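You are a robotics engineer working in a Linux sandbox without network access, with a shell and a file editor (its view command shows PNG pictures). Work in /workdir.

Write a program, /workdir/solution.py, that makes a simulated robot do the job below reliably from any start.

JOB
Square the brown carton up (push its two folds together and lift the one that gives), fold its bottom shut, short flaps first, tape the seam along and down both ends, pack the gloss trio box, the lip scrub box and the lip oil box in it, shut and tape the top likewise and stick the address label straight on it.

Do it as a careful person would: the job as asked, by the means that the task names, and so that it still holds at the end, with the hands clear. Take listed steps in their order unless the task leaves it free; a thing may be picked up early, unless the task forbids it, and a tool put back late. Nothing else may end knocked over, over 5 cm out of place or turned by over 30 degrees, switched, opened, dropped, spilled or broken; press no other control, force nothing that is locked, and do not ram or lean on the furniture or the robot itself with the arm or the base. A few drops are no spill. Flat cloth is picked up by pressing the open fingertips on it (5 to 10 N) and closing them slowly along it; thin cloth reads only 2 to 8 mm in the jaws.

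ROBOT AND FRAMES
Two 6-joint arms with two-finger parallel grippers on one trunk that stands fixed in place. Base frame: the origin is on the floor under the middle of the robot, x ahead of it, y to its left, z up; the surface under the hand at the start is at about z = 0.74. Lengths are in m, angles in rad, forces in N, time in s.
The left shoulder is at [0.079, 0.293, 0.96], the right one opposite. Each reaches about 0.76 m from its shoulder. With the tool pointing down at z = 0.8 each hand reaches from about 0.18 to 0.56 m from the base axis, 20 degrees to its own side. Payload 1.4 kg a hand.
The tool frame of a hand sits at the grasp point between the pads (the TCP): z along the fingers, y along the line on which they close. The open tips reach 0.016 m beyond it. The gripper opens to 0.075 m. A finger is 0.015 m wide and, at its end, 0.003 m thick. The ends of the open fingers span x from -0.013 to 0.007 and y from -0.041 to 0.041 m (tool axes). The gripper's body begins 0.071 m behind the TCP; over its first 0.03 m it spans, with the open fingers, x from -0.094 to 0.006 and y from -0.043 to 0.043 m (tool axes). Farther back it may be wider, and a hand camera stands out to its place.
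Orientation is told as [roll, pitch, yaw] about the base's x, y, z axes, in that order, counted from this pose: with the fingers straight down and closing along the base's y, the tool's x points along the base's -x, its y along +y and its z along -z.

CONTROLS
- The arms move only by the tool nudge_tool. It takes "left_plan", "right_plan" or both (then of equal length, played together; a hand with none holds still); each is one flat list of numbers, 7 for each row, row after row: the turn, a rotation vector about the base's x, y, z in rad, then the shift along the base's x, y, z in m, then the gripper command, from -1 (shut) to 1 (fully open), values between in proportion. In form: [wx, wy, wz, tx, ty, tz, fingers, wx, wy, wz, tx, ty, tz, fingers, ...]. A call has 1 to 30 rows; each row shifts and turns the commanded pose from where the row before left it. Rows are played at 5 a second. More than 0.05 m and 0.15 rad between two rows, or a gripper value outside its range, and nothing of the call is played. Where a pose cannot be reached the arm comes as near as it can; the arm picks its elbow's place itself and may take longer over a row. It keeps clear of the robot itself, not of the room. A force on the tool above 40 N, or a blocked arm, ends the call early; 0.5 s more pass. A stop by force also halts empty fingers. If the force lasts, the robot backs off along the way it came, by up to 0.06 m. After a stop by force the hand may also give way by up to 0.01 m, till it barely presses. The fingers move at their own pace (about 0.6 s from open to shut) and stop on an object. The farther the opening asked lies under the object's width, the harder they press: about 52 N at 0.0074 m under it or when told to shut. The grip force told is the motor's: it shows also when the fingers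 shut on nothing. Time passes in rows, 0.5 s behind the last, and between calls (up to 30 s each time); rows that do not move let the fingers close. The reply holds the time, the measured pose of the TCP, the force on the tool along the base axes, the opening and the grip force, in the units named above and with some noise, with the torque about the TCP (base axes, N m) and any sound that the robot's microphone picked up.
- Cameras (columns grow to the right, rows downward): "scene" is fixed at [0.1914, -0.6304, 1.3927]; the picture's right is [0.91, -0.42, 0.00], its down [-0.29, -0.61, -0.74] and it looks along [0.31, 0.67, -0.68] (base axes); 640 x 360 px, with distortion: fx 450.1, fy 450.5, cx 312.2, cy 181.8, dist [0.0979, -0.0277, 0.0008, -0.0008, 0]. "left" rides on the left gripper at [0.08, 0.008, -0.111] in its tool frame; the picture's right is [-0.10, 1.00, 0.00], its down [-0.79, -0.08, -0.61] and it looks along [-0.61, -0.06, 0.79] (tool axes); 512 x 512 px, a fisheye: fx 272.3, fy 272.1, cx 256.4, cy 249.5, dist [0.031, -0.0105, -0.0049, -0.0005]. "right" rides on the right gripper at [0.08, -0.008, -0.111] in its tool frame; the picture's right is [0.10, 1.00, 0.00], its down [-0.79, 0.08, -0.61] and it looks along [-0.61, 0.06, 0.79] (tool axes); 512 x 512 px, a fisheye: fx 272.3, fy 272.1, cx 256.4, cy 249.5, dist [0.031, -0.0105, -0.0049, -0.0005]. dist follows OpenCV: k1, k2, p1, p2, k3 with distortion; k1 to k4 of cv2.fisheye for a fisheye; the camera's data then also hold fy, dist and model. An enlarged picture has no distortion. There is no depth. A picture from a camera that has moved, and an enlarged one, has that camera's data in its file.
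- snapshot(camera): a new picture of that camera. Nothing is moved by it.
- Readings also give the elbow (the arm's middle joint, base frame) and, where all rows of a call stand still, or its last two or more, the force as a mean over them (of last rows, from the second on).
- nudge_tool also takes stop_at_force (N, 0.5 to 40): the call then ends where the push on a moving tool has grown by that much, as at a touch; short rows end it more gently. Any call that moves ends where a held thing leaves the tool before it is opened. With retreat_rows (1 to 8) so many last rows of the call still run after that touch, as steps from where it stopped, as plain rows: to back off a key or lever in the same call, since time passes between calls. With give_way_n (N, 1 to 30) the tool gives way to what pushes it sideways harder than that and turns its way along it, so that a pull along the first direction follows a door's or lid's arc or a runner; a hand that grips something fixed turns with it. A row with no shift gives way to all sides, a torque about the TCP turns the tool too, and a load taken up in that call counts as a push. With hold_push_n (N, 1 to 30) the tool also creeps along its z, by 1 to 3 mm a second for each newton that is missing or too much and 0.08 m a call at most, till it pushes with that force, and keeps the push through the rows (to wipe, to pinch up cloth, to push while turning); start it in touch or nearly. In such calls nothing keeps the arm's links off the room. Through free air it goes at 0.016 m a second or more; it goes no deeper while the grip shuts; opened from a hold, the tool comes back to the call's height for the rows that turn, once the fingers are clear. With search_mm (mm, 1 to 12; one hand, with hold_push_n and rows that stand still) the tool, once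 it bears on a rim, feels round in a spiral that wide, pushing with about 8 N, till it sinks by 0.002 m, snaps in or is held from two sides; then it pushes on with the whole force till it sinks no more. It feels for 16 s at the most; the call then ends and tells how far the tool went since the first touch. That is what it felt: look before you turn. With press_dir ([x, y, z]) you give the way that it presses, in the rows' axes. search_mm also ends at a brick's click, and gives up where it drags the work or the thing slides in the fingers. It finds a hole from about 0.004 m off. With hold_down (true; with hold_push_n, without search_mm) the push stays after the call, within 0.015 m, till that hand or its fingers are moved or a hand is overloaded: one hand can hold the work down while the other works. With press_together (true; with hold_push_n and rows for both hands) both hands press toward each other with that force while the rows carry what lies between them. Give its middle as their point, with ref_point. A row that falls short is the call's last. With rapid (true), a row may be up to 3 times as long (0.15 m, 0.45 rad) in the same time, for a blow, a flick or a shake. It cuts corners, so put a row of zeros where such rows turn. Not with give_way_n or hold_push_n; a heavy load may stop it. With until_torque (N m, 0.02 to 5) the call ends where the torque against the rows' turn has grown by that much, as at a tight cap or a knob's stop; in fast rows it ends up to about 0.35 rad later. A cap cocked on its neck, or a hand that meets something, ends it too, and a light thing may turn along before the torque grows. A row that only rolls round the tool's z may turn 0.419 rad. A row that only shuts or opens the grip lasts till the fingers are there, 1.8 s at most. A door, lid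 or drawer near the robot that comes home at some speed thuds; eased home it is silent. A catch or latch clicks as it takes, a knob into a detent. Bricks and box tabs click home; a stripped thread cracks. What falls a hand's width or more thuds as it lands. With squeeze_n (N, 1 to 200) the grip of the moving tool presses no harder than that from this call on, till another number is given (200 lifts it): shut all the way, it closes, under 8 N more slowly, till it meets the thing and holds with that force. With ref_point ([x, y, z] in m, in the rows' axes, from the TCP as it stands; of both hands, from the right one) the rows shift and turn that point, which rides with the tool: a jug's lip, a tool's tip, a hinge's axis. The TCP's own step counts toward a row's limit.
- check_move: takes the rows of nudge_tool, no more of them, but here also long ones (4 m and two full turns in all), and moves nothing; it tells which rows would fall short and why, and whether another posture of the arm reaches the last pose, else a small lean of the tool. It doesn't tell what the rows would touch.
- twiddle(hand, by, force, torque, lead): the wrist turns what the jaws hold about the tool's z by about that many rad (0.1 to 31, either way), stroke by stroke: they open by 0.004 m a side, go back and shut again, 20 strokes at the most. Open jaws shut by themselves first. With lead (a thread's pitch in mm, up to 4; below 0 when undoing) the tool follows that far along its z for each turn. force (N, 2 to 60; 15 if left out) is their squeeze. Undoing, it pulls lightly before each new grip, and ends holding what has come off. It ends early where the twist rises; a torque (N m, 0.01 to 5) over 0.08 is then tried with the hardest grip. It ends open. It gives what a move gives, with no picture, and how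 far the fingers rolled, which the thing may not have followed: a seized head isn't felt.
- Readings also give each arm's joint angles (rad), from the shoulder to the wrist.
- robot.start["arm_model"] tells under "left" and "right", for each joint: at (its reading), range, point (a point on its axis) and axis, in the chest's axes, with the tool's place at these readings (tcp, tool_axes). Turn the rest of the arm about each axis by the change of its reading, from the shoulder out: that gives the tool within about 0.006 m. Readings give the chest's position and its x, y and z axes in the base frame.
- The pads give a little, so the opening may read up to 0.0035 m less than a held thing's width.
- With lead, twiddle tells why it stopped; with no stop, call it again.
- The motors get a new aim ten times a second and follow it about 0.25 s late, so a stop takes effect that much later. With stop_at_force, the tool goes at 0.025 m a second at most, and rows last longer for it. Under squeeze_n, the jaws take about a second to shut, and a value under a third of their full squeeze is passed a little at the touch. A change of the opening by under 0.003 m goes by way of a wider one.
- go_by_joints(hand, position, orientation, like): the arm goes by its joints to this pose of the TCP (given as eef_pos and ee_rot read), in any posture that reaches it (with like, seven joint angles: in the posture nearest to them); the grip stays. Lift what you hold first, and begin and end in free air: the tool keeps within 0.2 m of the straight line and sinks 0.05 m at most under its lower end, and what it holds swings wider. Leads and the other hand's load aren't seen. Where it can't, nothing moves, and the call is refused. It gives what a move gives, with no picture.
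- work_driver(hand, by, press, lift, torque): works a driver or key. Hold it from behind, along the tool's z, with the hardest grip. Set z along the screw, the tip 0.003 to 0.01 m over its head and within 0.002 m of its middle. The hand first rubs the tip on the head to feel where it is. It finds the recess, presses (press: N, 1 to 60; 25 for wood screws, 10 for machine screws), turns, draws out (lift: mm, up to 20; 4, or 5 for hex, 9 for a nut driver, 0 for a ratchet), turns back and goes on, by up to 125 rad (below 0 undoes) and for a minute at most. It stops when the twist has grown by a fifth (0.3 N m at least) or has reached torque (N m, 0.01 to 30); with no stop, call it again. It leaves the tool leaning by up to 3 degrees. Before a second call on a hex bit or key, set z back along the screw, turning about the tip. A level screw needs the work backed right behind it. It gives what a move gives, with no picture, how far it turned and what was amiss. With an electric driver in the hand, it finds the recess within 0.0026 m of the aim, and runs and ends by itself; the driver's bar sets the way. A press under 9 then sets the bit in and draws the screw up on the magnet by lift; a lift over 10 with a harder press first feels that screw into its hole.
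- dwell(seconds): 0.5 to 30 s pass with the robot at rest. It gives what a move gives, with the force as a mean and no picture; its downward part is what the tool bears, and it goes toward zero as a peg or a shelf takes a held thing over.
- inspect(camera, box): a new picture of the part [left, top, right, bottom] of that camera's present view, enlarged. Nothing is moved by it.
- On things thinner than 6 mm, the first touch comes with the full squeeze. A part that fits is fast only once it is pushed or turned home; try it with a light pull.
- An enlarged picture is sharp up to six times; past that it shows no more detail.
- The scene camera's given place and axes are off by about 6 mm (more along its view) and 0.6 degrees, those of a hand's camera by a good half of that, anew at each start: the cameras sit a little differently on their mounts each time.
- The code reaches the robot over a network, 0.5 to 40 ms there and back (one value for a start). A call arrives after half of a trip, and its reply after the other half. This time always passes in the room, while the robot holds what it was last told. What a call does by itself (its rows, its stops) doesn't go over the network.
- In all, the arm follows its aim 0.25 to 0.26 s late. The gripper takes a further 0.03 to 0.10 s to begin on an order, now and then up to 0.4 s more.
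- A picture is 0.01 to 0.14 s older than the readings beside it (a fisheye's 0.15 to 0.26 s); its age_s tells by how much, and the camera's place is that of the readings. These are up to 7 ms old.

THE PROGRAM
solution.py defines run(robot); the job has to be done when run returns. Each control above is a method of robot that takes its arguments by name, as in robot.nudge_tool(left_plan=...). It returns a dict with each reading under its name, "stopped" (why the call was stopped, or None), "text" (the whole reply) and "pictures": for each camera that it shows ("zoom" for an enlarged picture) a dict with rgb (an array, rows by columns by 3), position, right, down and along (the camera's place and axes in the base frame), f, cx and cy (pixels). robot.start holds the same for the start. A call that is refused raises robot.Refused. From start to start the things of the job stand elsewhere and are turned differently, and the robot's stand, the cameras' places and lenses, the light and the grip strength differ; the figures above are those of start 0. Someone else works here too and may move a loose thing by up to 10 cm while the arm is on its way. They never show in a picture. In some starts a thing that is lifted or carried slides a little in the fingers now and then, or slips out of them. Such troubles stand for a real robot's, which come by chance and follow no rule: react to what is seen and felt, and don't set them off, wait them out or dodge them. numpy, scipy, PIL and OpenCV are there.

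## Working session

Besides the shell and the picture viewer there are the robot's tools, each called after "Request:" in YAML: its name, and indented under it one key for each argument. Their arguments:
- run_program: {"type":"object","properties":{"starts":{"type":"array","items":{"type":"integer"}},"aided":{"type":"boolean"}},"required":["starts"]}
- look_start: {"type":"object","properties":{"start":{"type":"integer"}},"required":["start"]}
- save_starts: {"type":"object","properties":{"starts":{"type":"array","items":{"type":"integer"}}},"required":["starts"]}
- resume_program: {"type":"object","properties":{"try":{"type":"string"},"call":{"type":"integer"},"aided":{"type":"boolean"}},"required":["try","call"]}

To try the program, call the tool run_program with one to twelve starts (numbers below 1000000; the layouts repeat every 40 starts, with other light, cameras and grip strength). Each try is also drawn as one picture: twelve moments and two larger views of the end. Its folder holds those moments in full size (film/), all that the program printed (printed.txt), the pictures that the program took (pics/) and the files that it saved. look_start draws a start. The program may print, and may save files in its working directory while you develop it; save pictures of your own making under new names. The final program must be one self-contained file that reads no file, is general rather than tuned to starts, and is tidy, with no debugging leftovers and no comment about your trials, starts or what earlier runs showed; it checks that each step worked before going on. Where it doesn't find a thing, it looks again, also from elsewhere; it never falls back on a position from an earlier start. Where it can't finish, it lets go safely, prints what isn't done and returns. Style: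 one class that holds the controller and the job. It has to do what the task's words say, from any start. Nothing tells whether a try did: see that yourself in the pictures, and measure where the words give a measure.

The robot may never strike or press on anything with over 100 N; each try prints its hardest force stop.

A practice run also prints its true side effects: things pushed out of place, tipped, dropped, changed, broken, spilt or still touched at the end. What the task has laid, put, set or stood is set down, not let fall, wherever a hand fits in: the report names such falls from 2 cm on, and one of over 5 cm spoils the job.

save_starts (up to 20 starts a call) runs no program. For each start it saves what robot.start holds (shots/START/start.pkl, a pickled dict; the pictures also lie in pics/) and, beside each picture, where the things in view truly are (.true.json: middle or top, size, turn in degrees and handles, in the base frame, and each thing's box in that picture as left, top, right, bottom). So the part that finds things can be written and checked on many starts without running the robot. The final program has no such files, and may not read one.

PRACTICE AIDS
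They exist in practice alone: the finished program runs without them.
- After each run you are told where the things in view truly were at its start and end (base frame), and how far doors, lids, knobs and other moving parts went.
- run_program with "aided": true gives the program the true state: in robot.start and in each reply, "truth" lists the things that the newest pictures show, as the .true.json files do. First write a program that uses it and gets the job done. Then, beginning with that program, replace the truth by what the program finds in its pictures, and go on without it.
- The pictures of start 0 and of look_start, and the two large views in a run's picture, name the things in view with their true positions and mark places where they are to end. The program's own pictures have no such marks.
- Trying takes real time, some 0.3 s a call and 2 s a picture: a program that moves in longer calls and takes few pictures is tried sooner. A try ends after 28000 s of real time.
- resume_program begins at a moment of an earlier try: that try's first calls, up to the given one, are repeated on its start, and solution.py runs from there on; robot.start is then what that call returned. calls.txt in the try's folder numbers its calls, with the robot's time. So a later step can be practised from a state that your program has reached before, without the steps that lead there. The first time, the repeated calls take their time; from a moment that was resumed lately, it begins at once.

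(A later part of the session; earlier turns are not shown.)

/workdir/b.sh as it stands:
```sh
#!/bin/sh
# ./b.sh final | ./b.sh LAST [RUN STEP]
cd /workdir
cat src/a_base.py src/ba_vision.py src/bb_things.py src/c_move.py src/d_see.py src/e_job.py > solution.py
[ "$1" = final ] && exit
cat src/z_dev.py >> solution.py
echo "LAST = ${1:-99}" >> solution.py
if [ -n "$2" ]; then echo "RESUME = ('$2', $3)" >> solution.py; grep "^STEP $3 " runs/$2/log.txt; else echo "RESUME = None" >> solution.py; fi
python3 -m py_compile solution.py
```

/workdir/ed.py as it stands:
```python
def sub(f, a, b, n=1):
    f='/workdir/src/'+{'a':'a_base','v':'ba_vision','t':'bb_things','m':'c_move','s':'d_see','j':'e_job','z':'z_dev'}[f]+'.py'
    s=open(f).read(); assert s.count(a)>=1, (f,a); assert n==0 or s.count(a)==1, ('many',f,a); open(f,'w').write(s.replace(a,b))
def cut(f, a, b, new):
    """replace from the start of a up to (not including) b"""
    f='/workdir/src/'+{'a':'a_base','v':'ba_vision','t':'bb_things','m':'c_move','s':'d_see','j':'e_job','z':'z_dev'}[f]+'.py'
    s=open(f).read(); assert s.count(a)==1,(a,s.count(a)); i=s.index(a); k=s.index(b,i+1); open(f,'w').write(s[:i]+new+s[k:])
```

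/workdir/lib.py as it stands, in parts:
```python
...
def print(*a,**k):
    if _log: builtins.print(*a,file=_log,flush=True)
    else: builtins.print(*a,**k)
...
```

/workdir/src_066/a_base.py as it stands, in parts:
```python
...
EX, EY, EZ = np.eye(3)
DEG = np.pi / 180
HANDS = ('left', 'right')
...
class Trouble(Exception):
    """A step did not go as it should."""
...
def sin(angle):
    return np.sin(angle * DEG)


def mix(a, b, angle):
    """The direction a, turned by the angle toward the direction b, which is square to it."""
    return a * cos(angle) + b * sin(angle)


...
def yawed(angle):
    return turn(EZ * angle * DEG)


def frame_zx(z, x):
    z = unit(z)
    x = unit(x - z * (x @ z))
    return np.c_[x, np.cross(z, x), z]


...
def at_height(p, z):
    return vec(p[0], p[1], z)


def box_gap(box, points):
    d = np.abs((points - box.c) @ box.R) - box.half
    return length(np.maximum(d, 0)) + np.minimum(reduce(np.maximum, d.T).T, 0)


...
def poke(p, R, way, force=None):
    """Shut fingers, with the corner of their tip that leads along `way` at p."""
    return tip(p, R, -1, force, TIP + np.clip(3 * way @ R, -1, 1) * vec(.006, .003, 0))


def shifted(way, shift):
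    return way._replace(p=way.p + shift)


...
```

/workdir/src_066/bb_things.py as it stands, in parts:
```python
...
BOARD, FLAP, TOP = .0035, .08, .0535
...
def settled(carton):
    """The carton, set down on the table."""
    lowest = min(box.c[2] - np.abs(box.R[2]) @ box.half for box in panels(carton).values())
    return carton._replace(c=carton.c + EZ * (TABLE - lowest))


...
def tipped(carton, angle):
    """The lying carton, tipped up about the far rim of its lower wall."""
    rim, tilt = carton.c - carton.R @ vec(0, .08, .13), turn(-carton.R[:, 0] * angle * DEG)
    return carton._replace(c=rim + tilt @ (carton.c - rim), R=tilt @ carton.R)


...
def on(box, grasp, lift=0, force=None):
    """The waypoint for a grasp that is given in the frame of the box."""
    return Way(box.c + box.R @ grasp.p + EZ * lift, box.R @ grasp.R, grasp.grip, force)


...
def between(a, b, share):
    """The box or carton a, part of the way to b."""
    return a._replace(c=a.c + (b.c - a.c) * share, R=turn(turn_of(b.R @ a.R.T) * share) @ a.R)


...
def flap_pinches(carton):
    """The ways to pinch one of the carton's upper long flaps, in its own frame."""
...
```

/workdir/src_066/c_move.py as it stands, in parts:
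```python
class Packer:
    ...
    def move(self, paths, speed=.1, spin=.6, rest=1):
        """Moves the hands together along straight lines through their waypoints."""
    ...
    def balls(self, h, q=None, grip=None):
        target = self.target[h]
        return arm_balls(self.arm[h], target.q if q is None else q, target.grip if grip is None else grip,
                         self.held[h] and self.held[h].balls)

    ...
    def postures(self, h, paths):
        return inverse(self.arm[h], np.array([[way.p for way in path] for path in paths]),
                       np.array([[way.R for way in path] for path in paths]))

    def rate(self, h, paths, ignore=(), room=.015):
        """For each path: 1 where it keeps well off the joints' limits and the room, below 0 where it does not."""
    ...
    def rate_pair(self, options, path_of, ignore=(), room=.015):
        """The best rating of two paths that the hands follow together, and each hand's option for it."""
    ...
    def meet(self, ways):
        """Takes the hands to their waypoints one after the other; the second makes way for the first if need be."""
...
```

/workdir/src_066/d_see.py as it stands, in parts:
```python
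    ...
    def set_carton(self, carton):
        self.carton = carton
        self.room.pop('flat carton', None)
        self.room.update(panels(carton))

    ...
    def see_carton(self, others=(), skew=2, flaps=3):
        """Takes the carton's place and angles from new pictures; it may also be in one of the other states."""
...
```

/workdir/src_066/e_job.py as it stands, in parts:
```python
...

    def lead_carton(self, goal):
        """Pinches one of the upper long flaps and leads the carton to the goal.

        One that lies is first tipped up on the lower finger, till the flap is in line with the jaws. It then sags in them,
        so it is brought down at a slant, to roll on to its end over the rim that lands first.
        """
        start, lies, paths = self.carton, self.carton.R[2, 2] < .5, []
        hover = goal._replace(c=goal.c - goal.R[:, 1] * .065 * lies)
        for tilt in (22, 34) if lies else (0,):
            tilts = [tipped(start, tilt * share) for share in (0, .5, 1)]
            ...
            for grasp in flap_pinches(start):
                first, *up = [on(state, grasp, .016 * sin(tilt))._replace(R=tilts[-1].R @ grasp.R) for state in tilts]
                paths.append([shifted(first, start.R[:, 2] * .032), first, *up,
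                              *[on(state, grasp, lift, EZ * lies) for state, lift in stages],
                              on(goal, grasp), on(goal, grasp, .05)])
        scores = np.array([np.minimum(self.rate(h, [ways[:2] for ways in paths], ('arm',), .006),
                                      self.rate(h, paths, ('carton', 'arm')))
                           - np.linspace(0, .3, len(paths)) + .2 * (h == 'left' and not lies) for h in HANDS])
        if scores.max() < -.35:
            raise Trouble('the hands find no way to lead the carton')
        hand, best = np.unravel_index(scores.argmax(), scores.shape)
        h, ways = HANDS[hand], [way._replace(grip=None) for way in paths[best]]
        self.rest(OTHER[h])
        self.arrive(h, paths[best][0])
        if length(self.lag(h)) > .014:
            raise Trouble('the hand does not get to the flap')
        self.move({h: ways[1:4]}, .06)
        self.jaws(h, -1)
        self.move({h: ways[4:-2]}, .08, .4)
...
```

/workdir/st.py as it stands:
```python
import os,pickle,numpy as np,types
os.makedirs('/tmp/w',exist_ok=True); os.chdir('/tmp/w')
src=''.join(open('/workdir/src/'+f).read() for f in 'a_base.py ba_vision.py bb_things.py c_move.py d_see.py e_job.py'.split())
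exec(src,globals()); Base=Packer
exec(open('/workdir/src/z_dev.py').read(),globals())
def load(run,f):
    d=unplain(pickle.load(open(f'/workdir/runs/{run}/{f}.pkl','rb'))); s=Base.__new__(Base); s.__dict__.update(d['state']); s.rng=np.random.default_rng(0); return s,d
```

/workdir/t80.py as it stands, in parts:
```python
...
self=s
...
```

```bash
cd /workdir; cat > e80.py <<'E'
from ed import *
sub('j','''    def lead_carton(self, goal):
''','''    def slide_tube(self, spot):
        """Takes the lying tube low down by its short walls and slides it toward the spot, as far as the hands find room."""
        before, plans = self.carton, []
        c, (u, up, near) = before.c, before.R.T

        def path(shift, h, grasp):
            inward, (lean, pitch, roll) = u if h == 'left' else -u, grasp
            R = frame_zx(mix(mix(-EZ, -near, pitch), inward, lean), near) @ yawed(roll)
            p = c - mix(up, u, before.skew) * .05 + near * .015 - inward * (.11 + BOARD)
            return [poke(p + shift * share - inward * out + EZ * lift, R, inward, push * inward) for share, out, lift, push in
                    ((0, .03, .04, 0), (0, .015, 0, 0), (0, 0, 0, 6), (1, 0, 0, 6), (1, .01, 0, 0), (1, .03, .04, 0))]

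        grasps = list(product((30, 40, 22), (0, 20, -15), range(0, 360, 45)))
        for share in (1, .8, .6):
            shift = at_height(spot - c, 0) * share
            score, chosen = self.rate_pair({h: grasps for h in HANDS}, partial(path, shift), ('carton',))
            plans.append((min(score, .3) + .3 * share, shift, chosen))
        score, shift, chosen = max(plans, key=lambda plan: plan[0])
        if score < 0:
            raise Trouble('the hands find no way to slide the carton')
        paths = {h: path(shift, h, chosen[h]) for h in HANDS}
        self.meet({h: paths[h][0] for h in HANDS})
        self.move({h: paths[h][1:] for h in HANDS}, .05)
        self.set_carton(before._replace(c=c + shift))
        self.see_carton([before], skew=6)

    def lead_carton(self, goal):
''')
sub('j','''        grasps = list(product((30, 40, 22), (0, 20, -15), range(0, 360, 45)))
        for share''','''        grasps, options = list(product((30, 40, 22), (0, 20, -15), range(0, 360, 45))), {}
        for h in HANDS:
            scores = self.rate(h, [path(0, h, grasp)[2:3] for grasp in grasps], ('arm',), .01)
            options[h] = [grasp for grasp, score in zip(grasps, scores) if score > min(.4, scores.max() - .2)]
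        for share''')
sub('j','self.rate_pair({h: grasps for h in HANDS}, partial','self.rate_pair(options, partial')
sub('j','''        if scores.max() < -.35:
            raise Trouble('the hands find no way to lead the carton')
''','''        if lies and scores.max() < .05 and goal.c[0] - start.c[0] > .025:
            return self.slide_tube(goal.c)
        if scores.max() < -.35:
            raise Trouble('the hands find no way to lead the carton')
''')
E
python3 e80.py; cat > t82.py <<'E'
from st import *
import glob
np.set_printoptions(precision=3,suppress=True,linewidth=200)
seen={}
for f in sorted(glob.glob('/workdir/runs/06[2-6]_start*/step3.pkl')):
    run=f.split('/')[-2]; seen[int(run.split('start')[1])%40]=run
def sc(self):
    goal = settled(self.carton._replace(c=self.spots['short flaps'].c, R=self.spots['short flaps'].R))
    start, lies, paths = self.carton, self.carton.R[2, 2] < .5, []
    hover = goal._replace(c=goal.c - goal.R[:, 1] * .065 * lies)
    for tilt in (22, 34):
        tilts = [tipped(start, tilt * share) for share in (0, .5, 1)]
        stages = [(settled(between(tilts[-1], hover, share)), .005 + lies * min(.01 + .1 * share, .038)) for share in np.linspace(0, 1, 6)]
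        for grasp in flap_pinches(start):
            first, *up = [on(state, grasp, .016 * sin(tilt))._replace(R=tilts[-1].R @ grasp.R) for state in tilts]
            paths.append([shifted(first, start.R[:, 2] * .032), first, *up,*[on(state, grasp, lift, EZ * lies) for state, lift in stages], on(goal, grasp), on(goal, grasp, .05)])
    return np.array([(np.minimum(self.rate(h,[w[:2] for w in paths],('arm',),.006),self.rate(h,paths,('carton','arm')))-np.linspace(0,.3,len(paths))).max() for h in HANDS]),goal
rows=sorted(((load(run,'step3')[0],run) for run in seen.values()),key=lambda r:r[0].carton.c[0])
for s,run in rows[:10]:
    a,goal=sc(s); print(run,s.carton.c[:2],goal.c[:2],a,end=' ')
    if a.max()<.3:
        rp=s.rate_pair
        def r(*a,**k):
            o=rp(*a,**k); print('\n   pair',round(o[0],2),o[1],end=''); return o
        s.rate_pair=r; s.meet=s.move=s.see_carton=lambda *a,**k:None
        s.slide_tube(goal.c); print('\n   after',s.carton.c[:2],sc(s)[0],end='')
    print()
E
python3 t82.py
```

```text
066_start523 [0.294 0.027] [ 0.37 -0.13] [-0.273 -0.118] 
   pair -0.88 {'left': (40, 0, 0), 'right': (30, 0, 45)}
   pair -0.78 {'left': (40, 0, 0), 'right': (30, 0, 45)}
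   pair 0.3 {'left': (40, 0, 0), 'right': (30, 0, 45)}
   after [ 0.34  -0.067] [-0.273  0.101]
066_start493 [ 0.299 -0.008] [ 0.39 -0.04] [-0.021 -0.102] 
   pair -0.89 {'left': (40, 0, 0), 'right': (30, 0, 45)}
   pair -0.89 {'left': (40, 0, 0), 'right': (30, 0, 45)}
   pair -0.89 {'left': (40, 0, 0), 'right': (30, 0, 45)}Traceback (most recent call last):
  File "/workdir/t82.py", line 26, in <module>
    s.slide_tube(goal.c); print('\n   after',s.carton.c[:2],sc(s)[0],end='')
    ~~~~~~~~~~~~^^^^^^^^
  File "<string>", line 1682, in slide_tube
st.Trouble: the hands find no way to slide the carton
```

```bash
cd /workdir; cat > t83.py <<'E'
from st import *
np.set_printoptions(precision=3,suppress=True,linewidth=200)
for run in ('066_start493','066_start523'):
    s,d=load(run,'step3'); rp=s.rate_pair
    def r(options,path,ign):
        for h in HANDS:
            ps=[path(h,o) for o in options[h]]; sc=s.rate(h,ps,('carton','arm')); i=sc.argmax(); q,m=s.postures(h,[ps[i]]); c,rr=s.balls(h,q[0],-1)
            print(run,h,len(ps),options[h][i],sc[i].round(2),(m[0]/DEG).round(),{k:(box_gap(b,c)-rr).min(-1) for k,b in s.room.items() if (box_gap(b,c)-rr).min()<.012 and not k.startswith('carton')})
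        return rp(options,path,ign)
    s.rate_pair=r; s.meet=s.move=s.see_carton=lambda *a,**k:None
    try: s.slide_tube(s.spots['short flaps'].c)
    except Trouble: pass
    print({k:(b.c,b.half) for k,b in s.room.items() if not k.startswith('carton')})
E
python3 t83.py
```

```text
066_start493 left 2 (40, 0, 0) -0.89 [48. 45. 45. 49. 49. 48.] {'label feeder': array([ 0.044,  0.02 ,  0.015, -0.013, -0.013,  0.015])}
066_start493 right 12 (30, 0, 45) 1.0 [30. 28. 28. 52. 52. 54.] {}
066_start493 left 2 (40, 0, 0) -0.89 [48. 45. 45. 49. 48. 48.] {'label feeder': array([ 0.044,  0.02 ,  0.015, -0.013, -0.013,  0.016])}
066_start493 right 12 (30, 0, 45) 1.0 [30. 28. 28. 47. 47. 49.] {}
066_start493 left 2 (40, 0, 0) -0.89 [48. 45. 45. 49. 48. 48.] {'label feeder': array([ 0.044,  0.02 ,  0.015, -0.013, -0.013,  0.024])}
066_start493 right 12 (30, 0, 45) 1.0 [30. 28. 28. 42. 42. 44.] {}
{'table': (array([0.6 , 0.  , 0.64]), array([1. , 2. , 0.1])), 'trunk': (array([-0.025,  0.   ,  0.86 ]), array([0.197, 0.425, 0.025])), 'mast': (array([-0.1,  0. ,  1.3]), array([0.08, 0.08, 0.5 ])), 'side wall': (array([0.832, 0.686, 0.74 ]), array([1. , 0.2, 1. ])), 'rear wall': (array([ 1.092, -0.114,  0.74 ]), array([0.2, 1. , 1. ])), 'clutter': (array([ 0.532, -1.014,  0.74 ]), array([0.4 , 0.24, 0.12])), 'leaflet': (array([ 0.766, -0.074,  0.861]), array([0.23 , 0.025, 0.17 ])), 'lip scrub box': (array([0.446, 0.371, 0.76 ]), array([0.026, 0.026, 0.02 ])), 'lip oil box': (array([0.299, 0.346, 0.756]), array([0.048, 0.016, 0.016])), 'label feeder': (array([0.509, 0.157, 0.778]), array([0.06 , 0.085, 0.038])), 'tape gun': (array([ 0.334, -0.473,  0.769]), array([0.154, 0.063, 0.029])), 'gloss trio box': (array([0.377, 0.266, 0.753]), array([0.052, 0.025, 0.013]))}
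066_start523 left 3 (40, 0, 0) -0.88 [45. 42. 42. 53. 53. 52.] {'trunk': array([0.021, 0.008, 0.007, 0.058, 0.059, 0.062]), 'label feeder': array([ 0.098,  0.071,  0.066, -0.013, -0.013,  0.027])}
066_start523 right 10 (30, 0, 45) 1.0 [31. 29. 30. 55. 54. 43.] {}
066_start523 left 3 (40, 0, 0) -0.78 [45. 42. 42. 52. 52. 51.] {'trunk': array([0.021, 0.008, 0.007, 0.061, 0.061, 0.064]), 'label feeder': array([ 0.098,  0.071,  0.066, -0.012, -0.011,  0.027])}
066_start523 right 10 (30, 0, 45) 1.0 [31. 29. 30. 48. 49. 48.] {}
066_start523 left 3 (40, 0, 315) 0.36 [43. 40. 39. 50. 50. 49.] {'label feeder': array([0.109, 0.092, 0.081, 0.005, 0.006, 0.027]), 'gloss trio box': array([0.044, 0.01 , 0.021, 0.112, 0.102, 0.098])}
066_start523 right 10 (30, 0, 45) 1.0 [31. 29. 30. 42. 42. 45.] {}
{'table': (array([0.6 , 0.  , 0.64]), array([1. , 2. , 0.1])), 'trunk': (array([-0.025,  0.   ,  0.86 ]), array([0.197, 0.425, 0.025])), 'mast': (array([-0.1,  0. ,  1.3]), array([0.08, 0.08, 0.5 ])), 'side wall': (array([0.767, 0.633, 0.74 ]), array([1. , 0.2, 1. ])), 'rear wall': (array([ 1.082, -0.147,  0.74 ]), array([0.2, 1. , 1. ])), 'clutter': (array([ 0.586, -1.083,  0.74 ]), array([0.4 , 0.24, 0.12])), 'leaflet': (array([ 0.792, -0.133,  0.861]), array([0.23 , 0.025, 0.17 ])), 'lip scrub box': (array([0.512, 0.213, 0.76 ]), array([0.026, 0.026, 0.02 ])), 'label feeder': (array([0.517, 0.085, 0.778]), array([0.06 , 0.085, 0.038])), 'tape gun': (array([ 0.327, -0.566,  0.769]), array([0.154, 0.063, 0.029])), 'lip oil box': (array([0.429, 0.299, 0.756]), array([0.048, 0.016, 0.016])), 'gloss trio box': (array([0.331, 0.31 , 0.753]), array([0.052, 0.025, 0.013]))}
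```

```bash
cd /workdir; cat > e81.py <<'E'
from ed import *
sub('j','''        for share in (1, .8, .6):
            shift = at_height(spot - c, 0) * share
''','''        for share, aside in product((1, .7), (0, .04, .08)):
            shift = at_height(spot - c, 0) * (share, 1, 0) - EY * aside
''')
sub('j','min(score, .3) + .3 * share, shift','min(score, .5) + .3 * share - aside, shift')
sub('j','before.skew) * .05 + near','before.skew) * .035 + near')
E
python3 e81.py; python3 t82.py
```

```text
066_start523 [0.294 0.027] [ 0.37 -0.13] [-0.273 -0.118] 
   pair 0.33 {'left': (40, 20, 315), 'right': (30, 0, 45)}
   pair 0.22 {'left': (40, 20, 315), 'right': (30, 0, 45)}
   pair 0.5 {'left': (30, 0, 315), 'right': (30, 0, 45)}
   pair 0.71 {'left': (30, 0, 315), 'right': (30, 0, 45)}
   pair 0.69 {'left': (30, 0, 315), 'right': (30, 0, 45)}
   pair 0.97 {'left': (30, 0, 315), 'right': (30, 0, 45)}
   after [ 0.37 -0.21] [ 0.173 -0.069]
066_start493 [ 0.299 -0.008] [ 0.39 -0.04] [-0.021 -0.102] 
   pair -0.15 {'left': (40, 0, 0), 'right': (30, 0, 45)}
   pair 0.04 {'left': (40, 0, 0), 'right': (30, 0, 45)}
   pair 0.94 {'left': (40, 0, 0), 'right': (30, 0, 45)}
   pair 0.04 {'left': (40, 0, 0), 'right': (30, 0, 45)}
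   pair 0.18 {'left': (40, 0, 0), 'right': (30, 0, 45)}
   pair 0.94 {'left': (40, 0, 0), 'right': (30, 0, 45)}
   after [ 0.39 -0.12] [ 0.799 -0.172]
066_start495 [ 0.304 -0.112] [ 0.39 -0.08] [ 0.045 -0.127] 
   pair 0.44 {'left': (30, 0, 0), 'right': (30, 0, 45)}
   pair 1.0 {'left': (30, 0, 0), 'right': (30, 0, 45)}
   pair 1.0 {'left': (30, 0, 0), 'right': (30, 0, 45)}
   pair 0.99 {'left': (30, 0, 0), 'right': (30, 0, 45)}
   pair 1.0 {'left': (30, 0, 0), 'right': (30, 0, 45)}
   pair 1.0 {'left': (30, 0, 0), 'right': (30, 0, 45)}
   after [ 0.39 -0.12] [ 0.793 -0.155]
065_start492 [ 0.341 -0.133] [ 0.36 -0.11] [-0.002  0.011] 
   pair 1.0 {'left': (30, 0, 0), 'right': (30, 0, 45)}
   pair 1.0 {'left': (30, 0, 0), 'right': (30, 0, 45)}
   pair 1.0 {'left': (30, 0, 0), 'right': (30, 0, 45)}
   pair 1.0 {'left': (30, 0, 0), 'right': (30, 0, 45)}
   pair 1.0 {'left': (30, 0, 0), 'right': (30, 0, 45)}
   pair 1.0 {'left': (30, 0, 0), 'right': (30, 0, 45)}
   after [ 0.36 -0.11] [-0.002  0.011]
065_start508 [ 0.362 -0.059] [ 0.38 -0.04] [0.211 0.029] 
   pair 1.0 {'left': (30, 0, 0), 'right': (30, 0, 45)}
   pair 1.0 {'left': (30, 0, 0), 'right': (30, 0, 45)}
   pair 1.0 {'left': (30, 0, 0), 'right': (30, 0, 45)}
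   pair 1.0 {'left': (30, 0, 0), 'right': (30, 0, 45)}
   pair 1.0 {'left': (30, 0, 0), 'right': (30, 0, 45)}
   pair 1.0 {'left': (30, 0, 0), 'right': (30, 0, 45)}
   after [ 0.38 -0.04] [0.608 0.408]
062_start427 [ 0.378 -0.079] [ 0.38 -0.04] [0.44  0.041] 
066_start526 [ 0.38  -0.024] [ 0.39 -0.01] [0.401 0.313] 
062_start419 [0.382 0.011] [ 0.38 -0.07] [-0.105  0.569] 
063_start439 [ 0.387 -0.05 ] [ 0.38 -0.05] [0.58  0.333] 
066_start503 [ 0.388 -0.098] [ 0.38 -0.06] [0.476 0.495] 
```

```bash
cd /workdir; ./b.sh final; python3 lint.py; python3 -c "import solution; print('ok')"; grep -n "def slide_tube" -A30 solution.py; grep -n "open(\|truth\|pickle\|^class " solution.py; cp -r src src_067; cp solution.py solution_067.py
```

```text
unused def run
unused def __init__
unused in model {'eye'}
unused in model {'eye'}
classes ['Trouble', 'Packer']
lines 2287 max 130 {100: 282, 120: 70, 130: 0, 135: 0, 140: 0}
ok
1660:    def slide_tube(self, spot):
1661-        """Takes the lying tube low down by its short walls and slides it toward the spot, as far as the hands find room."""
1662-        before, plans = self.carton, []
1663-        c, (u, up, near) = before.c, before.R.T
1664-
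1665-        def path(shift, h, grasp):
1666-            inward, (lean, pitch, roll) = u if h == 'left' else -u, grasp
1667-            R = frame_zx(mix(mix(-EZ, -near, pitch), inward, lean), near) @ yawed(roll)
1668-            p = c - mix(up, u, before.skew) * .035 + near * .015 - inward * (.11 + BOARD)
1669-            return [poke(p + shift * share - inward * out + EZ * lift, R, inward, push * inward) for share, out, lift, push in
1670-                    ((0, .03, .04, 0), (0, .015, 0, 0), (0, 0, 0, 6), (1, 0, 0, 6), (1, .01, 0, 0), (1, .03, .04, 0))]
1671-
1672-        grasps, options = list(product((30, 40, 22), (0, 20, -15), range(0, 360, 45))), {}
1673-        for h in HANDS:
1674-            scores = self.rate(h, [path(0, h, grasp)[2:3] for grasp in grasps], ('arm',), .01)
1675-            options[h] = [grasp for grasp, score in zip(grasps, scores) if score > min(.4, scores.max() - .2)]
1676-        for share, aside in product((1, .7), (0, .04, .08)):
1677-            shift = at_height(spot - c, 0) * (share, 1, 0) - EY * aside
1678-            score, chosen = self.rate_pair(options, partial(path, shift), ('carton',))
1679-            plans.append((min(score, .5) + .3 * share - aside, shift, chosen))
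1680-        score, shift, chosen = max(plans, key=lambda plan: plan[0])
1681-        if score < 0:
1682-            raise Trouble('the hands find no way to slide the carton')
1683-        paths = {h: path(shift, h, chosen[h]) for h in HANDS}
1684-        self.meet({h: paths[h][0] for h in HANDS})
1685-        self.move({h: paths[h][1:] for h in HANDS}, .05)
1686-        self.set_carton(before._replace(c=c + shift))
1687-        self.see_carton([before], skew=6)
1688-
1689-    def lead_carton(self, goal):
1690-        """Pinches one of the upper long flaps and leads the carton to the goal.
23:class Trouble(Exception):
707:class Packer:
```

```bash
cd /workdir; cat > e82.py <<'E'
from ed import *
sub('j','''        c, (u, up, near) = before.c, before.R.T
''','''        c, (u, f, near) = before.c, before.R.T
        up, right = mix(f, u, before.skew) * np.sign(f[2]), -u * np.sign(u[1])
''')
sub('j',"u if h == 'left' else -u, grasp\n            R = frame_zx(mix(mix(-EZ, -near","right if h == 'left' else -right, grasp\n            R = frame_zx(mix(mix(-EZ, -near")
sub('j','c - mix(up, u, before.skew) * .035','c - up * .035')
E
python3 e82.py; python3 t82.py | grep -v pair | head -6; ./b.sh final; python3 lint.py; python3 -c "import solution; print('ok')"; rm -r src_067; cp -r src src_067; cp solution.py solution_067.py
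```

```text
066_start523 [0.294 0.027] [ 0.37 -0.13] [-0.273 -0.118] 
   after [ 0.37 -0.21] [ 0.173 -0.069]
066_start493 [ 0.299 -0.008] [ 0.39 -0.04] [-0.021 -0.102] 
   after [ 0.39 -0.12] [ 0.799 -0.172]
066_start495 [ 0.304 -0.112] [ 0.39 -0.08] [ 0.045 -0.127] 
   after [ 0.39 -0.12] [ 0.793 -0.155]
unused def run
unused def __init__
unused in model {'eye'}
unused in model {'eye'}
classes ['Trouble', 'Packer']
lines 2288 max 130 {100: 282, 120: 70, 130: 0, 135: 0, 140: 0}
ok
```

Request:
run_program:
  starts: [563,564,565,566,567,568,569,570,571,572,573,574]
  aided: false

```text
start 563: the program ran to its end; ended at 1550 s after 727 calls; force stops 0; side effects: none; picture: runs/067_start563/film.png
truly, at the start (base frame, m): brown carton middle [0.43, -0.187, 0.742], turned -63.0 degrees; gloss trio box middle [0.305, 0.0, 0.753], turned 30.0 degrees; brown carton inside top [0.391, -0.207, 0.823], turned -63.0 degrees; lip scrub box middle [0.507, 0.222, 0.76], turned 118.0 degrees; lip oil box middle [0.195, 0.151, 0.756], turned -105.0 degrees; address label middle [0.486, 0.099, 0.815], turned -94.0 degrees; brown carton left bottom flap middle [0.339, -0.2, 0.748], turned to 0.0 degrees (shut 90.0, open 0.0); brown carton front bottom flap middle [0.349, -0.229, 0.742], turned to 0.0 degrees (shut 90.0, open 0.0); brown carton left wall middle [0.417, -0.16, 0.748], turned to 2.0 degrees (shut 90.0, open 0.0); label feeder middle [0.512, 0.097, 0.777], turned -94.0 degrees; brown carton back bottom flap middle [0.423, -0.371, 0.751], turned to 0.0 degrees (shut 90.0, open 0.0); brown carton back wall middle [0.504, -0.329, 0.751], turned to 178.0 degrees (shut 90.0, open 0.0); brown carton left top flap middle [0.494, -0.12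, 0.748], turned to 0.0 degrees (shut 90.0, open 0.0); brown carton right bottom flap middle [0.44, -0.396, 0.745], turned to -0.0 degrees (shut 90.0, open 0.0); brown carton front top flap middle [0.512, -0.145, 0.742], turned to 0.0 degrees (shut 90.0, open 0.0); brown carton back top flap middle [0.585, -0.287, 0.751], turned to 0.0 degrees (shut 90.0, open 0.0)
truly, at the end (base frame, m): brown carton middle [0.375, -0.232, 0.792], turned 148.0 degrees; address label middle [0.436, -0.134, 0.845], turned -122.0 degrees; brown carton front top flap middle [0.396, -0.198, 0.843], turned to 90.3 degrees (shut 90.0, open 0.0); red tape gun middle [0.337, -0.562, 0.769], turned 9.0 degrees; brown carton left top flap middle [0.479, -0.201, 0.838], turned to 91.9 degrees (shut 90.0, open 0.0); brown carton right top flap middle [0.358, -0.126, 0.838], turned to 91.4 degrees (shut 90.0, open 0.0); brown carton back top flap middle [0.441, -0.129, 0.843], turned to 90.4 degrees (shut 90.0, open 0.0); brown carton front bottom flap middle [0.396, -0.198, 0.742], turned to 90.0 degrees (shut 90.0, open 0.0); brown carton left wall middle [0.514, -0.222, 0.792], turned to 90.5 degrees (shut 90.0, open 0.0); label feeder middle [0.512, 0.097, 0.777], turned -94.0 degrees; brown carton right wall middle [0.324, -0.104, 0.792], turned to 90.5 degrees (shut 90.0, open 0.0); brown carton back wall middle [0.463, -0.094, 0.792], turned to 89.5 degrees (shut 90.0, open 0.0)
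truly, parts that move: brown carton left bottom flap turns from 90 (shut) to 0 (open) degrees: 0 at the start, 0 to 153.6 on the way, 89.7 at the end; brown carton front bottom flap turns from 90 (shut) to 0 (open) degrees: 0 at the start, 0 to 90.6 on the way, 90 at the end; brown carton left wall turns from 90 (shut) to 0 (open) degrees: 2 at the start, 2 to 135 on the way, 90.5 at the end; brown carton back bottom flap turns from 90 (shut) to 0 (open) degrees: 0 at the start, -3.9 to 90.5 on the way, 90 at the end; brown carton back wall turns from 90 (shut) to 0 (open) degrees: 178 at the start, 45 to 178 on the way, 89.5 at the end; brown carton left top flap turns from 90 (shut) to 0 (open) degrees: 0 at the start, -0.3 to 151.9 on the way, 91.9 at the end; brown carton right bottom flap turns from 90 (shut) to 0 (open) degrees: -0 at the start, -0.1 to 154.5 on the way, 89.7 at the end; brown carton front top flap turns from 90 (shut) to 0 (open) degrees: 0 at the start, -28.6 to 90.6 on the way, 90.3 at the end

start 564: the program ran to its end; ended at 2364 s after 1064 calls; force stops 0; side effects: none; picture: runs/067_start564/film.png
truly, at the start (base frame, m): brown carton middle [0.47, -0.093, 0.742], turned -60.0 degrees; gloss trio box middle [0.403, 0.26, 0.753], turned 95.0 degrees; brown carton inside top [0.432, -0.115, 0.823], turned -60.0 degrees; lip scrub box middle [0.525, 0.157, 0.76], turned 168.0 degrees; lip oil box middle [0.62, 0.084, 0.756], turned -116.0 degrees; address label middle [0.681, 0.262, 0.815], turned -69.0 degrees; brown carton left bottom flap middle [0.38, -0.111, 0.748], turned to 0.0 degrees (shut 90.0, open 0.0); brown carton front bottom flap middle [0.391, -0.138, 0.742], turned to 0.0 degrees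 (shut 90.0, open 0.0); brown carton left wall middle [0.455, -0.067, 0.748], turned to 2.0 degrees (shut 90.0, open 0.0); brown carton back bottom flap middle [0.472, -0.277, 0.751], turned to 0.0 degrees (shut 90.0, open 0.0); brown carton left top flap middle [0.531, -0.023, 0.748], turned to 0.0 degrees (shut 90.0, open 0.0); brown carton right bottom flap middle [0.49, -0.301, 0.745], turned to -0.0 degrees (shut 90.0, open 0.0); brown carton front top flap middle [0.549, -0.047, 0.742], turned to 0.0 degrees (shut 90.0, open 0.0); brown carton back wall middle [0.551, -0.231, 0.751], turned to 178.0 degrees (shut 90.0, open 0.0); brown carton right wall middle [0.566, -0.257, 0.745], turned to 2.0 degrees (shut 90.0, open 0.0); brown carton back top flap middle [0.63, -0.185, 0.751], turned to 0.0 degrees (shut 90.0, open 0.0)
truly, at the end (base frame, m): brown carton middle [0.254, 0.136, 0.795], turned 119.0 degrees; lip scrub box middle [0.351, 0.175, 0.794], turned -148.0 degrees; address label middle [0.399, 0.147, 0.844], turned -149.0 degrees; brown carton right top flap middle [0.292, 0.241, 0.838], turned to 93.1 degrees (shut 90.0, open 0.0); brown carton back top flap middle [0.427, 0.239, 0.861], turned to -63.6 degrees (shut 90.0, open 0.0); brown carton front top flap middle [0.246, 0.131, 0.885], turned to -15.2 degrees (shut 90.0, open 0.0); brown carton right wall middle [0.27, 0.276, 0.793], turned to 87.6 degrees (shut 90.0, open 0.0); brown carton back wall middle [0.394, 0.221, 0.792], turned to 92.4 degrees (shut 90.0, open 0.0); brown carton left top flap middle [0.358, 0.115, 0.839], turned to 92.4 degrees (shut 90.0, open 0.0); brown carton right bottom flap middle [0.291, 0.241, 0.746], turned to 89.7 degrees (shut 90.0, open 0.0); brown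 carton front bottom flap middle [0.289, 0.155, 0.743], turned to 89.2 degrees (shut 90.0, open 0.0); brown carton left wall middle [0.379, 0.08, 0.793], turned to 87.6 degrees (shut 90.0, open 0.0); red tape gun middle [0.585, -0.504, 0.769], turned -1.0 degrees
truly, parts that move: brown carton left bottom flap turns from 90 (shut) to 0 (open) degrees: 0 at the start, 0 to 160 on the way, 89.7 at the end; brown carton front bottom flap turns from 90 (shut) to 0 (open) degrees: 0 at the start, -1.5 to 90.5 on the way, 89.2 at the end; brown carton left wall turns from 90 (shut) to 0 (open) degrees: 2 at the start, 2 to 135 on the way, 87.6 at the end; brown carton back bottom flap turns from 90 (shut) to 0 (open) degrees: 0 at the start, -3.8 to 90.4 on the way, 89.2 at the end; brown carton left top flap turns from 90 (shut) to 0 (open) degrees: 0 at the start, 0 to 152.9 on the way, 92.4 at the end; brown carton right bottom flap turns from 90 (shut) to 0 (open) degrees: -0 at the start, -0.1 to 152.3 on the way, 89.7 at the end; brown carton front top flap turns from 90 (shut) to 0 (open) degrees: 0 at the start, -33.3 to 4.5 on the way, -15.2 at the end; brown carton back wall turns from 90 (shut) to 0 (open) degrees: 178 at the start, 45 to 178 on the way, 92.4 at the end
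Trying to fold the top's long flaps: the carton is not seen clearly.
Trying to fold the top's long flaps: the long flaps spring back too far.
Trying to tape the top: the tape gun is held up.
Trying to tape the top: the tape gun is held up.
Trying to tape the top: the tape gun is held up.
Trying to tape the top: the tape gun is held up.
Trying to tape the top: the tape gun is held up.
Not done: the tape has gaps.

start 565: the program ran to its end; ended at 1737 s after 829 calls; force stops 0; side effects: none; picture: runs/067_start565/film.png
truly, at the start (base frame, m): gloss trio box middle [0.425, 0.046, 0.753], turned -35.0 degrees; brown carton inside top [0.413, -0.134, 0.823], turned -98.0 degrees; lip scrub box middle [0.273, 0.024, 0.76], turned 167.0 degrees; lip oil box middle [0.445, 0.183, 0.756], turned 49.0 degrees; address label middle [0.593, 0.163, 0.815], turned -66.0 degrees; brown carton front bottom flap middle [0.366, -0.127, 0.742], turned to 0.0 degrees (shut 90.0, open 0.0); brown carton left bottom flap middle [0.375, -0.098, 0.748], turned to 0.0 degrees (shut 90.0, open 0.0); brown carton back bottom flap middle [0.343, -0.285, 0.751], turned to 0.0 degrees (shut 90.0, open 0.0); brown carton right bottom flap middle [0.343, -0.316, 0.745], turned to -0.0 degrees (shut 90.0, open 0.0); brown carton left wall middle [0.461, -0.111, 0.748], turned to 2.0 degrees (shut 90.0, open 0.0); brown carton back wall middle [0.434, -0.299, 0.751], turned to 178.0 degrees (shut 90.0, open 0.0); brown carton right wall middle [0.43, -0.329, 0.745], turned to 2.0 degrees (shut 90.0, open 0.0); brown carton left top flap middle [0.548, -0.123, 0.748], turned to 0.0 degrees (shut 90.0, open 0.0); brown carton front top flap middle [0.547, -0.153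, 0.742], turned to 0.0 degrees (shut 90.0, open 0.0); label feeder middle [0.617, 0.174, 0.777], turned -66.0 degrees; brown carton back top flap middle [0.524, -0.312, 0.751], turned to 0.0 degrees (shut 90.0, open 0.0)
truly, at the end (base frame, m): brown carton middle [0.386, -0.17, 0.792], turned 147.0 degrees; address label middle [0.445, -0.071, 0.845], turned -122.0 degrees; red tape gun middle [0.437, -0.476, 0.769], turned 5.0 degrees; brown carton front top flap middle [0.408, -0.135, 0.843], turned to 90.2 degrees (shut 90.0, open 0.0); brown carton right top flap middle [0.369, -0.059, 0.839], turned to 90.1 degrees (shut 90.0, open 0.0); brown carton left top flap middle [0.487, -0.139, 0.837], turned to 92.9 degrees (shut 90.0, open 0.0); brown carton right wall middle [0.334, -0.039, 0.792], turned to 87.6 degrees (shut 90.0, open 0.0); label feeder middle [0.617, 0.174, 0.777], turned -66.0 degrees; brown carton back top flap middle [0.447, -0.063, 0.843], turned to 90.3 degrees (shut 90.0, open 0.0); brown carton back wall middle [0.469, -0.028, 0.792], turned to 92.4 degrees (shut 90.0, open 0.0); brown carton left wall middle [0.522, -0.159, 0.792], turned to 87.6 degrees (shut 90.0, open 0.0)
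truly, parts that move: brown carton front bottom flap turns from 90 (shut) to 0 (open) degrees: 0 at the start, -2 to 90.4 on the way, 90 at the end; brown carton left bottom flap turns from 90 (shut) to 0 (open) degrees: 0 at the start, 0 to 155.8 on the way, 89.7 at the end; brown carton back bottom flap turns from 90 (shut) to 0 (open) degrees: 0 at the start, -4.9 to 90.4 on the way, 90 at the end; brown carton right bottom flap turns from 90 (shut) to 0 (open) degrees: -0 at the start, -0 to 146.9 on the way, 89.7 at the end; brown carton left wall turns from 90 (shut) to 0 (open) degrees: 2 at the start, 2 to 135 on the way, 87.6 at the end; brown carton back wall turns from 90 (shut) to 0 (open) degrees: 178 at the start, 45 to 178 on the way, 92.4 at the end; brown carton right wall turns from 90 (shut) to 0 (open) degrees: 2 at the start, 2 to 135 on the way, 87.6 at the end; brown carton left top flap turns from 90 (shut) to 0 (open) degrees: 0 at the start, 0 to 153.5 on the way, 92.9 at the end

start 566: the program ran to its end; ended at 1283 s after 716 calls; force stops 0; side effects: none; picture: runs/067_start566/film.png
truly, at the start (base frame, m): brown carton middle [0.402, -0.25, 0.742], turned -152.0 degrees; gloss trio box middle [0.494, -0.018, 0.753], turned -98.0 degrees; brown carton inside top [0.381, -0.211, 0.823], turned -152.0 degrees; lip scrub box middle [0.534, 0.155, 0.76], turned -117.0 degrees; lip oil box middle [0.682, 0.016, 0.756], turned -44.0 degrees; address label middle [0.615, -0.132, 0.815], turned -131.0 degrees; brown carton back wall middle [0.261, -0.326, 0.751], turned to 178.0 degrees (shut 90.0, open 0.0); brown carton left wall middle [0.429, -0.236, 0.748], turned to 2.0 degrees (shut 90.0, open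 0.0); brown carton front top flap middle [0.446, -0.33, 0.742], turned to 0.0 degrees (shut 90.0, open 0.0); brown carton back top flap middle [0.305, -0.406, 0.751], turned to 0.0 degrees (shut 90.0, open 0.0); brown carton left top flap middle [0.47, -0.312, 0.748], turned to 0.0 degrees (shut 90.0, open 0.0); brown carton front bottom flap middle [0.359, -0.17, 0.742], turned to 0.0 degrees (shut 90.0, open 0.0); brown carton back bottom flap middle [0.218, -0.246, 0.751], turned to 0.0 degrees (shut 90.0, open 0.0); brown carton left bottom flap middle [0.387, -0.159, 0.748], turned to 0.0 degrees (shut 90.0, open 0.0); brown carton right bottom flap middle [0.193, -0.263, 0.745], turned to -0.0 degrees (shut 90.0, open 0.0); label feeder middle [0.635, -0.149, 0.777], turned -131.0 degrees
truly, at the end (base frame, m): brown carton middle [0.309, -0.273, 0.871], turned -32.0 degrees; gloss trio box middle [0.557, 0.243, 0.753], turned -6.0 degrees; brown carton inside top [0.353, -0.203, 0.916], turned -32.0 degrees; lip scrub box middle [0.534, 0.155, 0.76], turned -117.0 degrees; lip oil box middle [0.682, 0.016, 0.756], turned -44.0 degrees; address label middle [0.615, -0.132, 0.815], turned -131.0 degrees; brown carton front bottom flap middle [0.327, -0.245, 0.946], turned to 53.3 degrees (shut 90.0, open 0.0); brown carton right bottom flap middle [0.417, -0.242, 0.915], turned to 94.7 degrees (shut 90.0, open 0.0); brown carton right wall middle [0.45, -0.265, 0.871], turned to 87.7 degrees (shut 90.0, open 0.0); brown carton left bottom flap middle [0.295, -0.168, 0.915], turned to 95.0 degrees (shut 90.0, open 0.0); brown carton back bottom flap middle [0.385, -0.165, 0.947], turned to 52.7 degrees (shut 90.0, open 0.0); brown carton front top flap middle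 [0.31, -0.272, 0.78], turned to 1.5 degrees (shut 90.0, open 0.0); brown carton left wall middle [0.261, -0.145, 0.871], turned to 87.7 degrees (shut 90.0, open 0.0); brown carton right top flap middle [0.45, -0.265, 0.784], turned to 0.1 degrees (shut 90.0, open 0.0); brown carton back wall middle [0.402, -0.138, 0.871], turned to 92.3 degrees (shut 90.0, open 0.0); brown carton left top flap middle [0.261, -0.145, 0.784], turned to 0.2 degrees (shut 90.0, open 0.0)
truly, parts that move: brown carton back wall turns from 90 (shut) to 0 (open) degrees: 178 at the start, 48.8 to 178 on the way, 92.3 at the end; brown carton left wall turns from 90 (shut) to 0 (open) degrees: 2 at the start, 2 to 131.2 on the way, 87.7 at the end; brown carton front top flap turns from 90 (shut) to 0 (open) degrees: 0 at the start, -1.5 to 4.3 on the way, 1.5 at the end; brown carton back top flap turns from 90 (shut) to 0 (open) degrees: 0 at the start, -1 to 3 on the way, 0.9 at the end; brown carton left top flap turns from 90 (shut) to 0 (open) degrees: 0 at the start, 0 to 0.3 on the way, 0.2 at the end; brown carton front bottom flap turns from 90 (shut) to 0 (open) degrees: 0 at the start, -0.3 to 90.4 on the way, 53.3 at the end; brown carton back bottom flap turns from 90 (shut) to 0 (open) degrees: 0 at the start, -2.5 to 89.6 on the way, 52.7 at the end; brown carton left bottom flap turns from 90 (shut) to 0 (open) degrees: 0 at the start, 0 to 156.8 on the way, 95 at the end
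Trying to tape the bottom: a move was stopped (stopped in row 6 (right hand): the held thing left the tool; the commanded pose is now the measured one).
Trying to tape the bottom: the tape gun is not found.
Trying to tape the bottom: the tape gun is not found.
Trying to tape the bottom: the tape gun is not found.
Trying to tape the bottom: the tape gun is not found.
Trying to tape the bottom: the tape gun is not found.
Trying to tape the bottom: the tape gun is not found.
Not done: tape the bottom; turn the carton over; pack the gloss trio box; pack the lip scrub box; pack the lip oil box; fold the top's short flaps; fold the top's long flaps; tape the top; put the tape gun back; stick the label on

start 567: the program ran to its end; ended at 1607 s after 752 calls; force stops 0; side effects: none; picture: runs/067_start567/film.png
truly, at the start (base frame, m): brown carton middle [0.437, -0.111, 0.742], turned -62.0 degrees; gloss trio box middle [0.34, 0.234, 0.753], turned -166.0 degrees; brown carton inside top [0.398, -0.132, 0.823], turned -62.0 degrees; lip scrub box middle [0.363, 0.123, 0.76], turned 21.0 degrees; lip oil box middle [0.479, 0.126, 0.756], turned 138.0 degrees; address label middle [0.59, 0.166, 0.815], turned -86.0 degrees; brown carton left bottom flap middle [0.346, -0.126, 0.748], turned to 0.0 degrees (shut 90.0, open 0.0); brown carton front bottom flap middle [0.357, -0.154, 0.742], turned to 0.0 degrees (shut 90.0, open 0.0); brown carton left wall middle [0.423, -0.085, 0.748], turned to 2.0 degrees (shut 90.0, open 0.0); brown carton left top flap middle [0.5, -0.044, 0.748], turned to 0.0 degrees (shut 90.0, open 0.0); brown carton back bottom flap middle [0.432, -0.295, 0.751], turned to 0.0 degrees (shut 90.0, open 0.0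); brown carton front top flap middle [0.518, -0.068, 0.742], turned to 0.0 degrees (shut 90.0, open 0.0); brown carton back wall middle [0.513, -0.252, 0.751], turned to 178.0 degrees (shut 90.0, open 0.0); label feeder middle [0.616, 0.168, 0.777], turned -86.0 degrees; brown carton back top flap middle [0.593, -0.209, 0.751], turned to 0.0 degrees (shut 90.0, open 0.0)
truly, at the end (base frame, m): brown carton middle [0.374, -0.116, 0.792], turned 148.0 degrees; address label middle [0.432, -0.015, 0.845], turned -122.0 degrees; brown carton right wall middle [0.322, 0.013, 0.792], turned to 89.4 degrees (shut 90.0, open 0.0); red tape gun middle [0.487, -0.536, 0.769], turned 9.0 degrees; brown carton back top flap middle [0.438, -0.011, 0.843], turned to 90.3 degrees (shut 90.0, open 0.0); brown carton back wall middle [0.459, 0.024, 0.792], turned to 90.6 degrees (shut 90.0, open 0.0); brown carton front top flap middle [0.395, -0.082, 0.843], turned to 90.3 degrees (shut 90.0, open 0.0); label feeder middle [0.616, 0.168, 0.777], turned -86.0 degrees; brown carton back bottom flap middle [0.438, -0.011, 0.742], turned to 90.0 degrees (shut 90.0, open 0.0); brown carton left top flap middle [0.477, -0.084, 0.839], turned to 90.8 degrees (shut 90.0, open 0.0); brown carton left wall middle [0.512, -0.105, 0.792], turned to 89.4 degrees (shut 90.0, open 0.0); brown carton front bottom flap middle [0.395, -0.082, 0.742], turned to 90.0 degrees (shut 90.0, open 0.0)
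truly, parts that move: brown carton left bottom flap turns from 90 (shut) to 0 (open) degrees: 0 at the start, 0 to 151.7 on the way, 89.7 at the end; brown carton front bottom flap turns from 90 (shut) to 0 (open) degrees: 0 at the start, -3.2 to 90.5 on the way, 90 at the end; brown carton left wall turns from 90 (shut) to 0 (open) degrees: 2 at the start, 2 to 135 on the way, 89.4 at the end; brown carton left top flap turns from 90 (shut) to 0 (open) degrees: 0 at the start, -1.3 to 149.6 on the way, 90.8 at the end; brown carton back bottom flap turns from 90 (shut) to 0 (open) degrees: 0 at the start, -13.8 to 90.5 on the way, 90 at the end; brown carton front top flap turns from 90 (shut) to 0 (open) degrees: 0 at the start, -35 to 90.5 on the way, 90.3 at the end; brown carton back wall turns from 90 (shut) to 0 (open) degrees: 178 at the start, 45 to 178 on the way, 90.6 at the end; brown carton back top flap turns from 90 (shut) to 0 (open) degrees: 0 at the start, -25.3 to 90.5 on the way, 90.3 at the end

start 568: the program ran to its end; ended at 1519 s after 720 calls; force stops 0; side effects: none; picture: runs/067_start568/film.png
truly, at the start (base frame, m): brown carton middle [0.407, -0.22, 0.742], turned -120.0 degrees; gloss trio box middle [0.462, 0.332, 0.753], turned -105.0 degrees; brown carton inside top [0.369, -0.198, 0.823], turned -120.0 degrees; lip scrub box middle [0.434, 0.039, 0.76], turned -53.0 degrees; lip oil box middle [0.261, 0.144, 0.756], turned 89.0 degrees; address label middle [0.542, 0.126, 0.815], turned -80.0 degrees; brown carton left bottom flap middle [0.346, -0.15, 0.748], turned to 0.0 degrees (shut 90.0, open 0.0); brown carton front bottom flap middle [0.328, -0.175, 0.742], turned to 0.0 degrees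 (shut 90.0, open 0.0); brown carton left wall middle [0.422, -0.193, 0.748], turned to 2.0 degrees (shut 90.0, open 0.0); brown carton back bottom flap middle [0.249, -0.314, 0.751], turned to 0.0 degrees (shut 90.0, open 0.0); brown carton back wall middle [0.329, -0.359, 0.751], turned to 178.0 degrees (shut 90.0, open 0.0); brown carton left top flap middle [0.498, -0.237, 0.748], turned to 0.0 degrees (shut 90.0, open 0.0); brown carton right bottom flap middle [0.238, -0.342, 0.745], turned to -0.0 degrees (shut 90.0, open 0.0); brown carton front top flap middle [0.487, -0.265, 0.742], turned to 0.0 degrees (shut 90.0, open 0.0); brown carton right wall middle [0.314, -0.385, 0.745], turned to 2.0 degrees (shut 90.0, open 0.0); brown carton back top flap middle [0.408, -0.404, 0.751], turned to 0.0 degrees (shut 90.0, open 0.0)
truly, at the end (base frame, m): brown carton middle [0.363, -0.184, 0.792], turned 147.0 degrees; address label middle [0.428, -0.085, 0.845], turned -122.0 degrees; brown carton front top flap middle [0.385, -0.149, 0.843], turned to 90.5 degrees (shut 90.0, open 0.0); red tape gun middle [0.417, -0.569, 0.769], turned 16.0 degrees; brown carton left top flap middle [0.467, -0.153, 0.836], turned to 94.6 degrees (shut 90.0, open 0.0); label feeder middle [0.568, 0.131, 0.777], turned -80.0 degrees; brown carton right top flap middle [0.347, -0.076, 0.837], turned to 92.7 degrees (shut 90.0, open 0.0); brown carton left wall middle [0.501, -0.175, 0.792], turned to 89.8 degrees (shut 90.0, open 0.0); brown carton back top flap middle [0.429, -0.08, 0.843], turned to 90.4 degrees (shut 90.0, open 0.0); brown carton right wall middle [0.313, -0.054, 0.792], turned to 89.8 degrees (shut 90.0, open 0.0); brown carton back wall middle [0.451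, -0.046, 0.792], turned to 90.2 degrees (shut 90.0, open 0.0); brown carton back bottom flap middle [0.429, -0.08, 0.742], turned to 90.0 degrees (shut 90.0, open 0.0)
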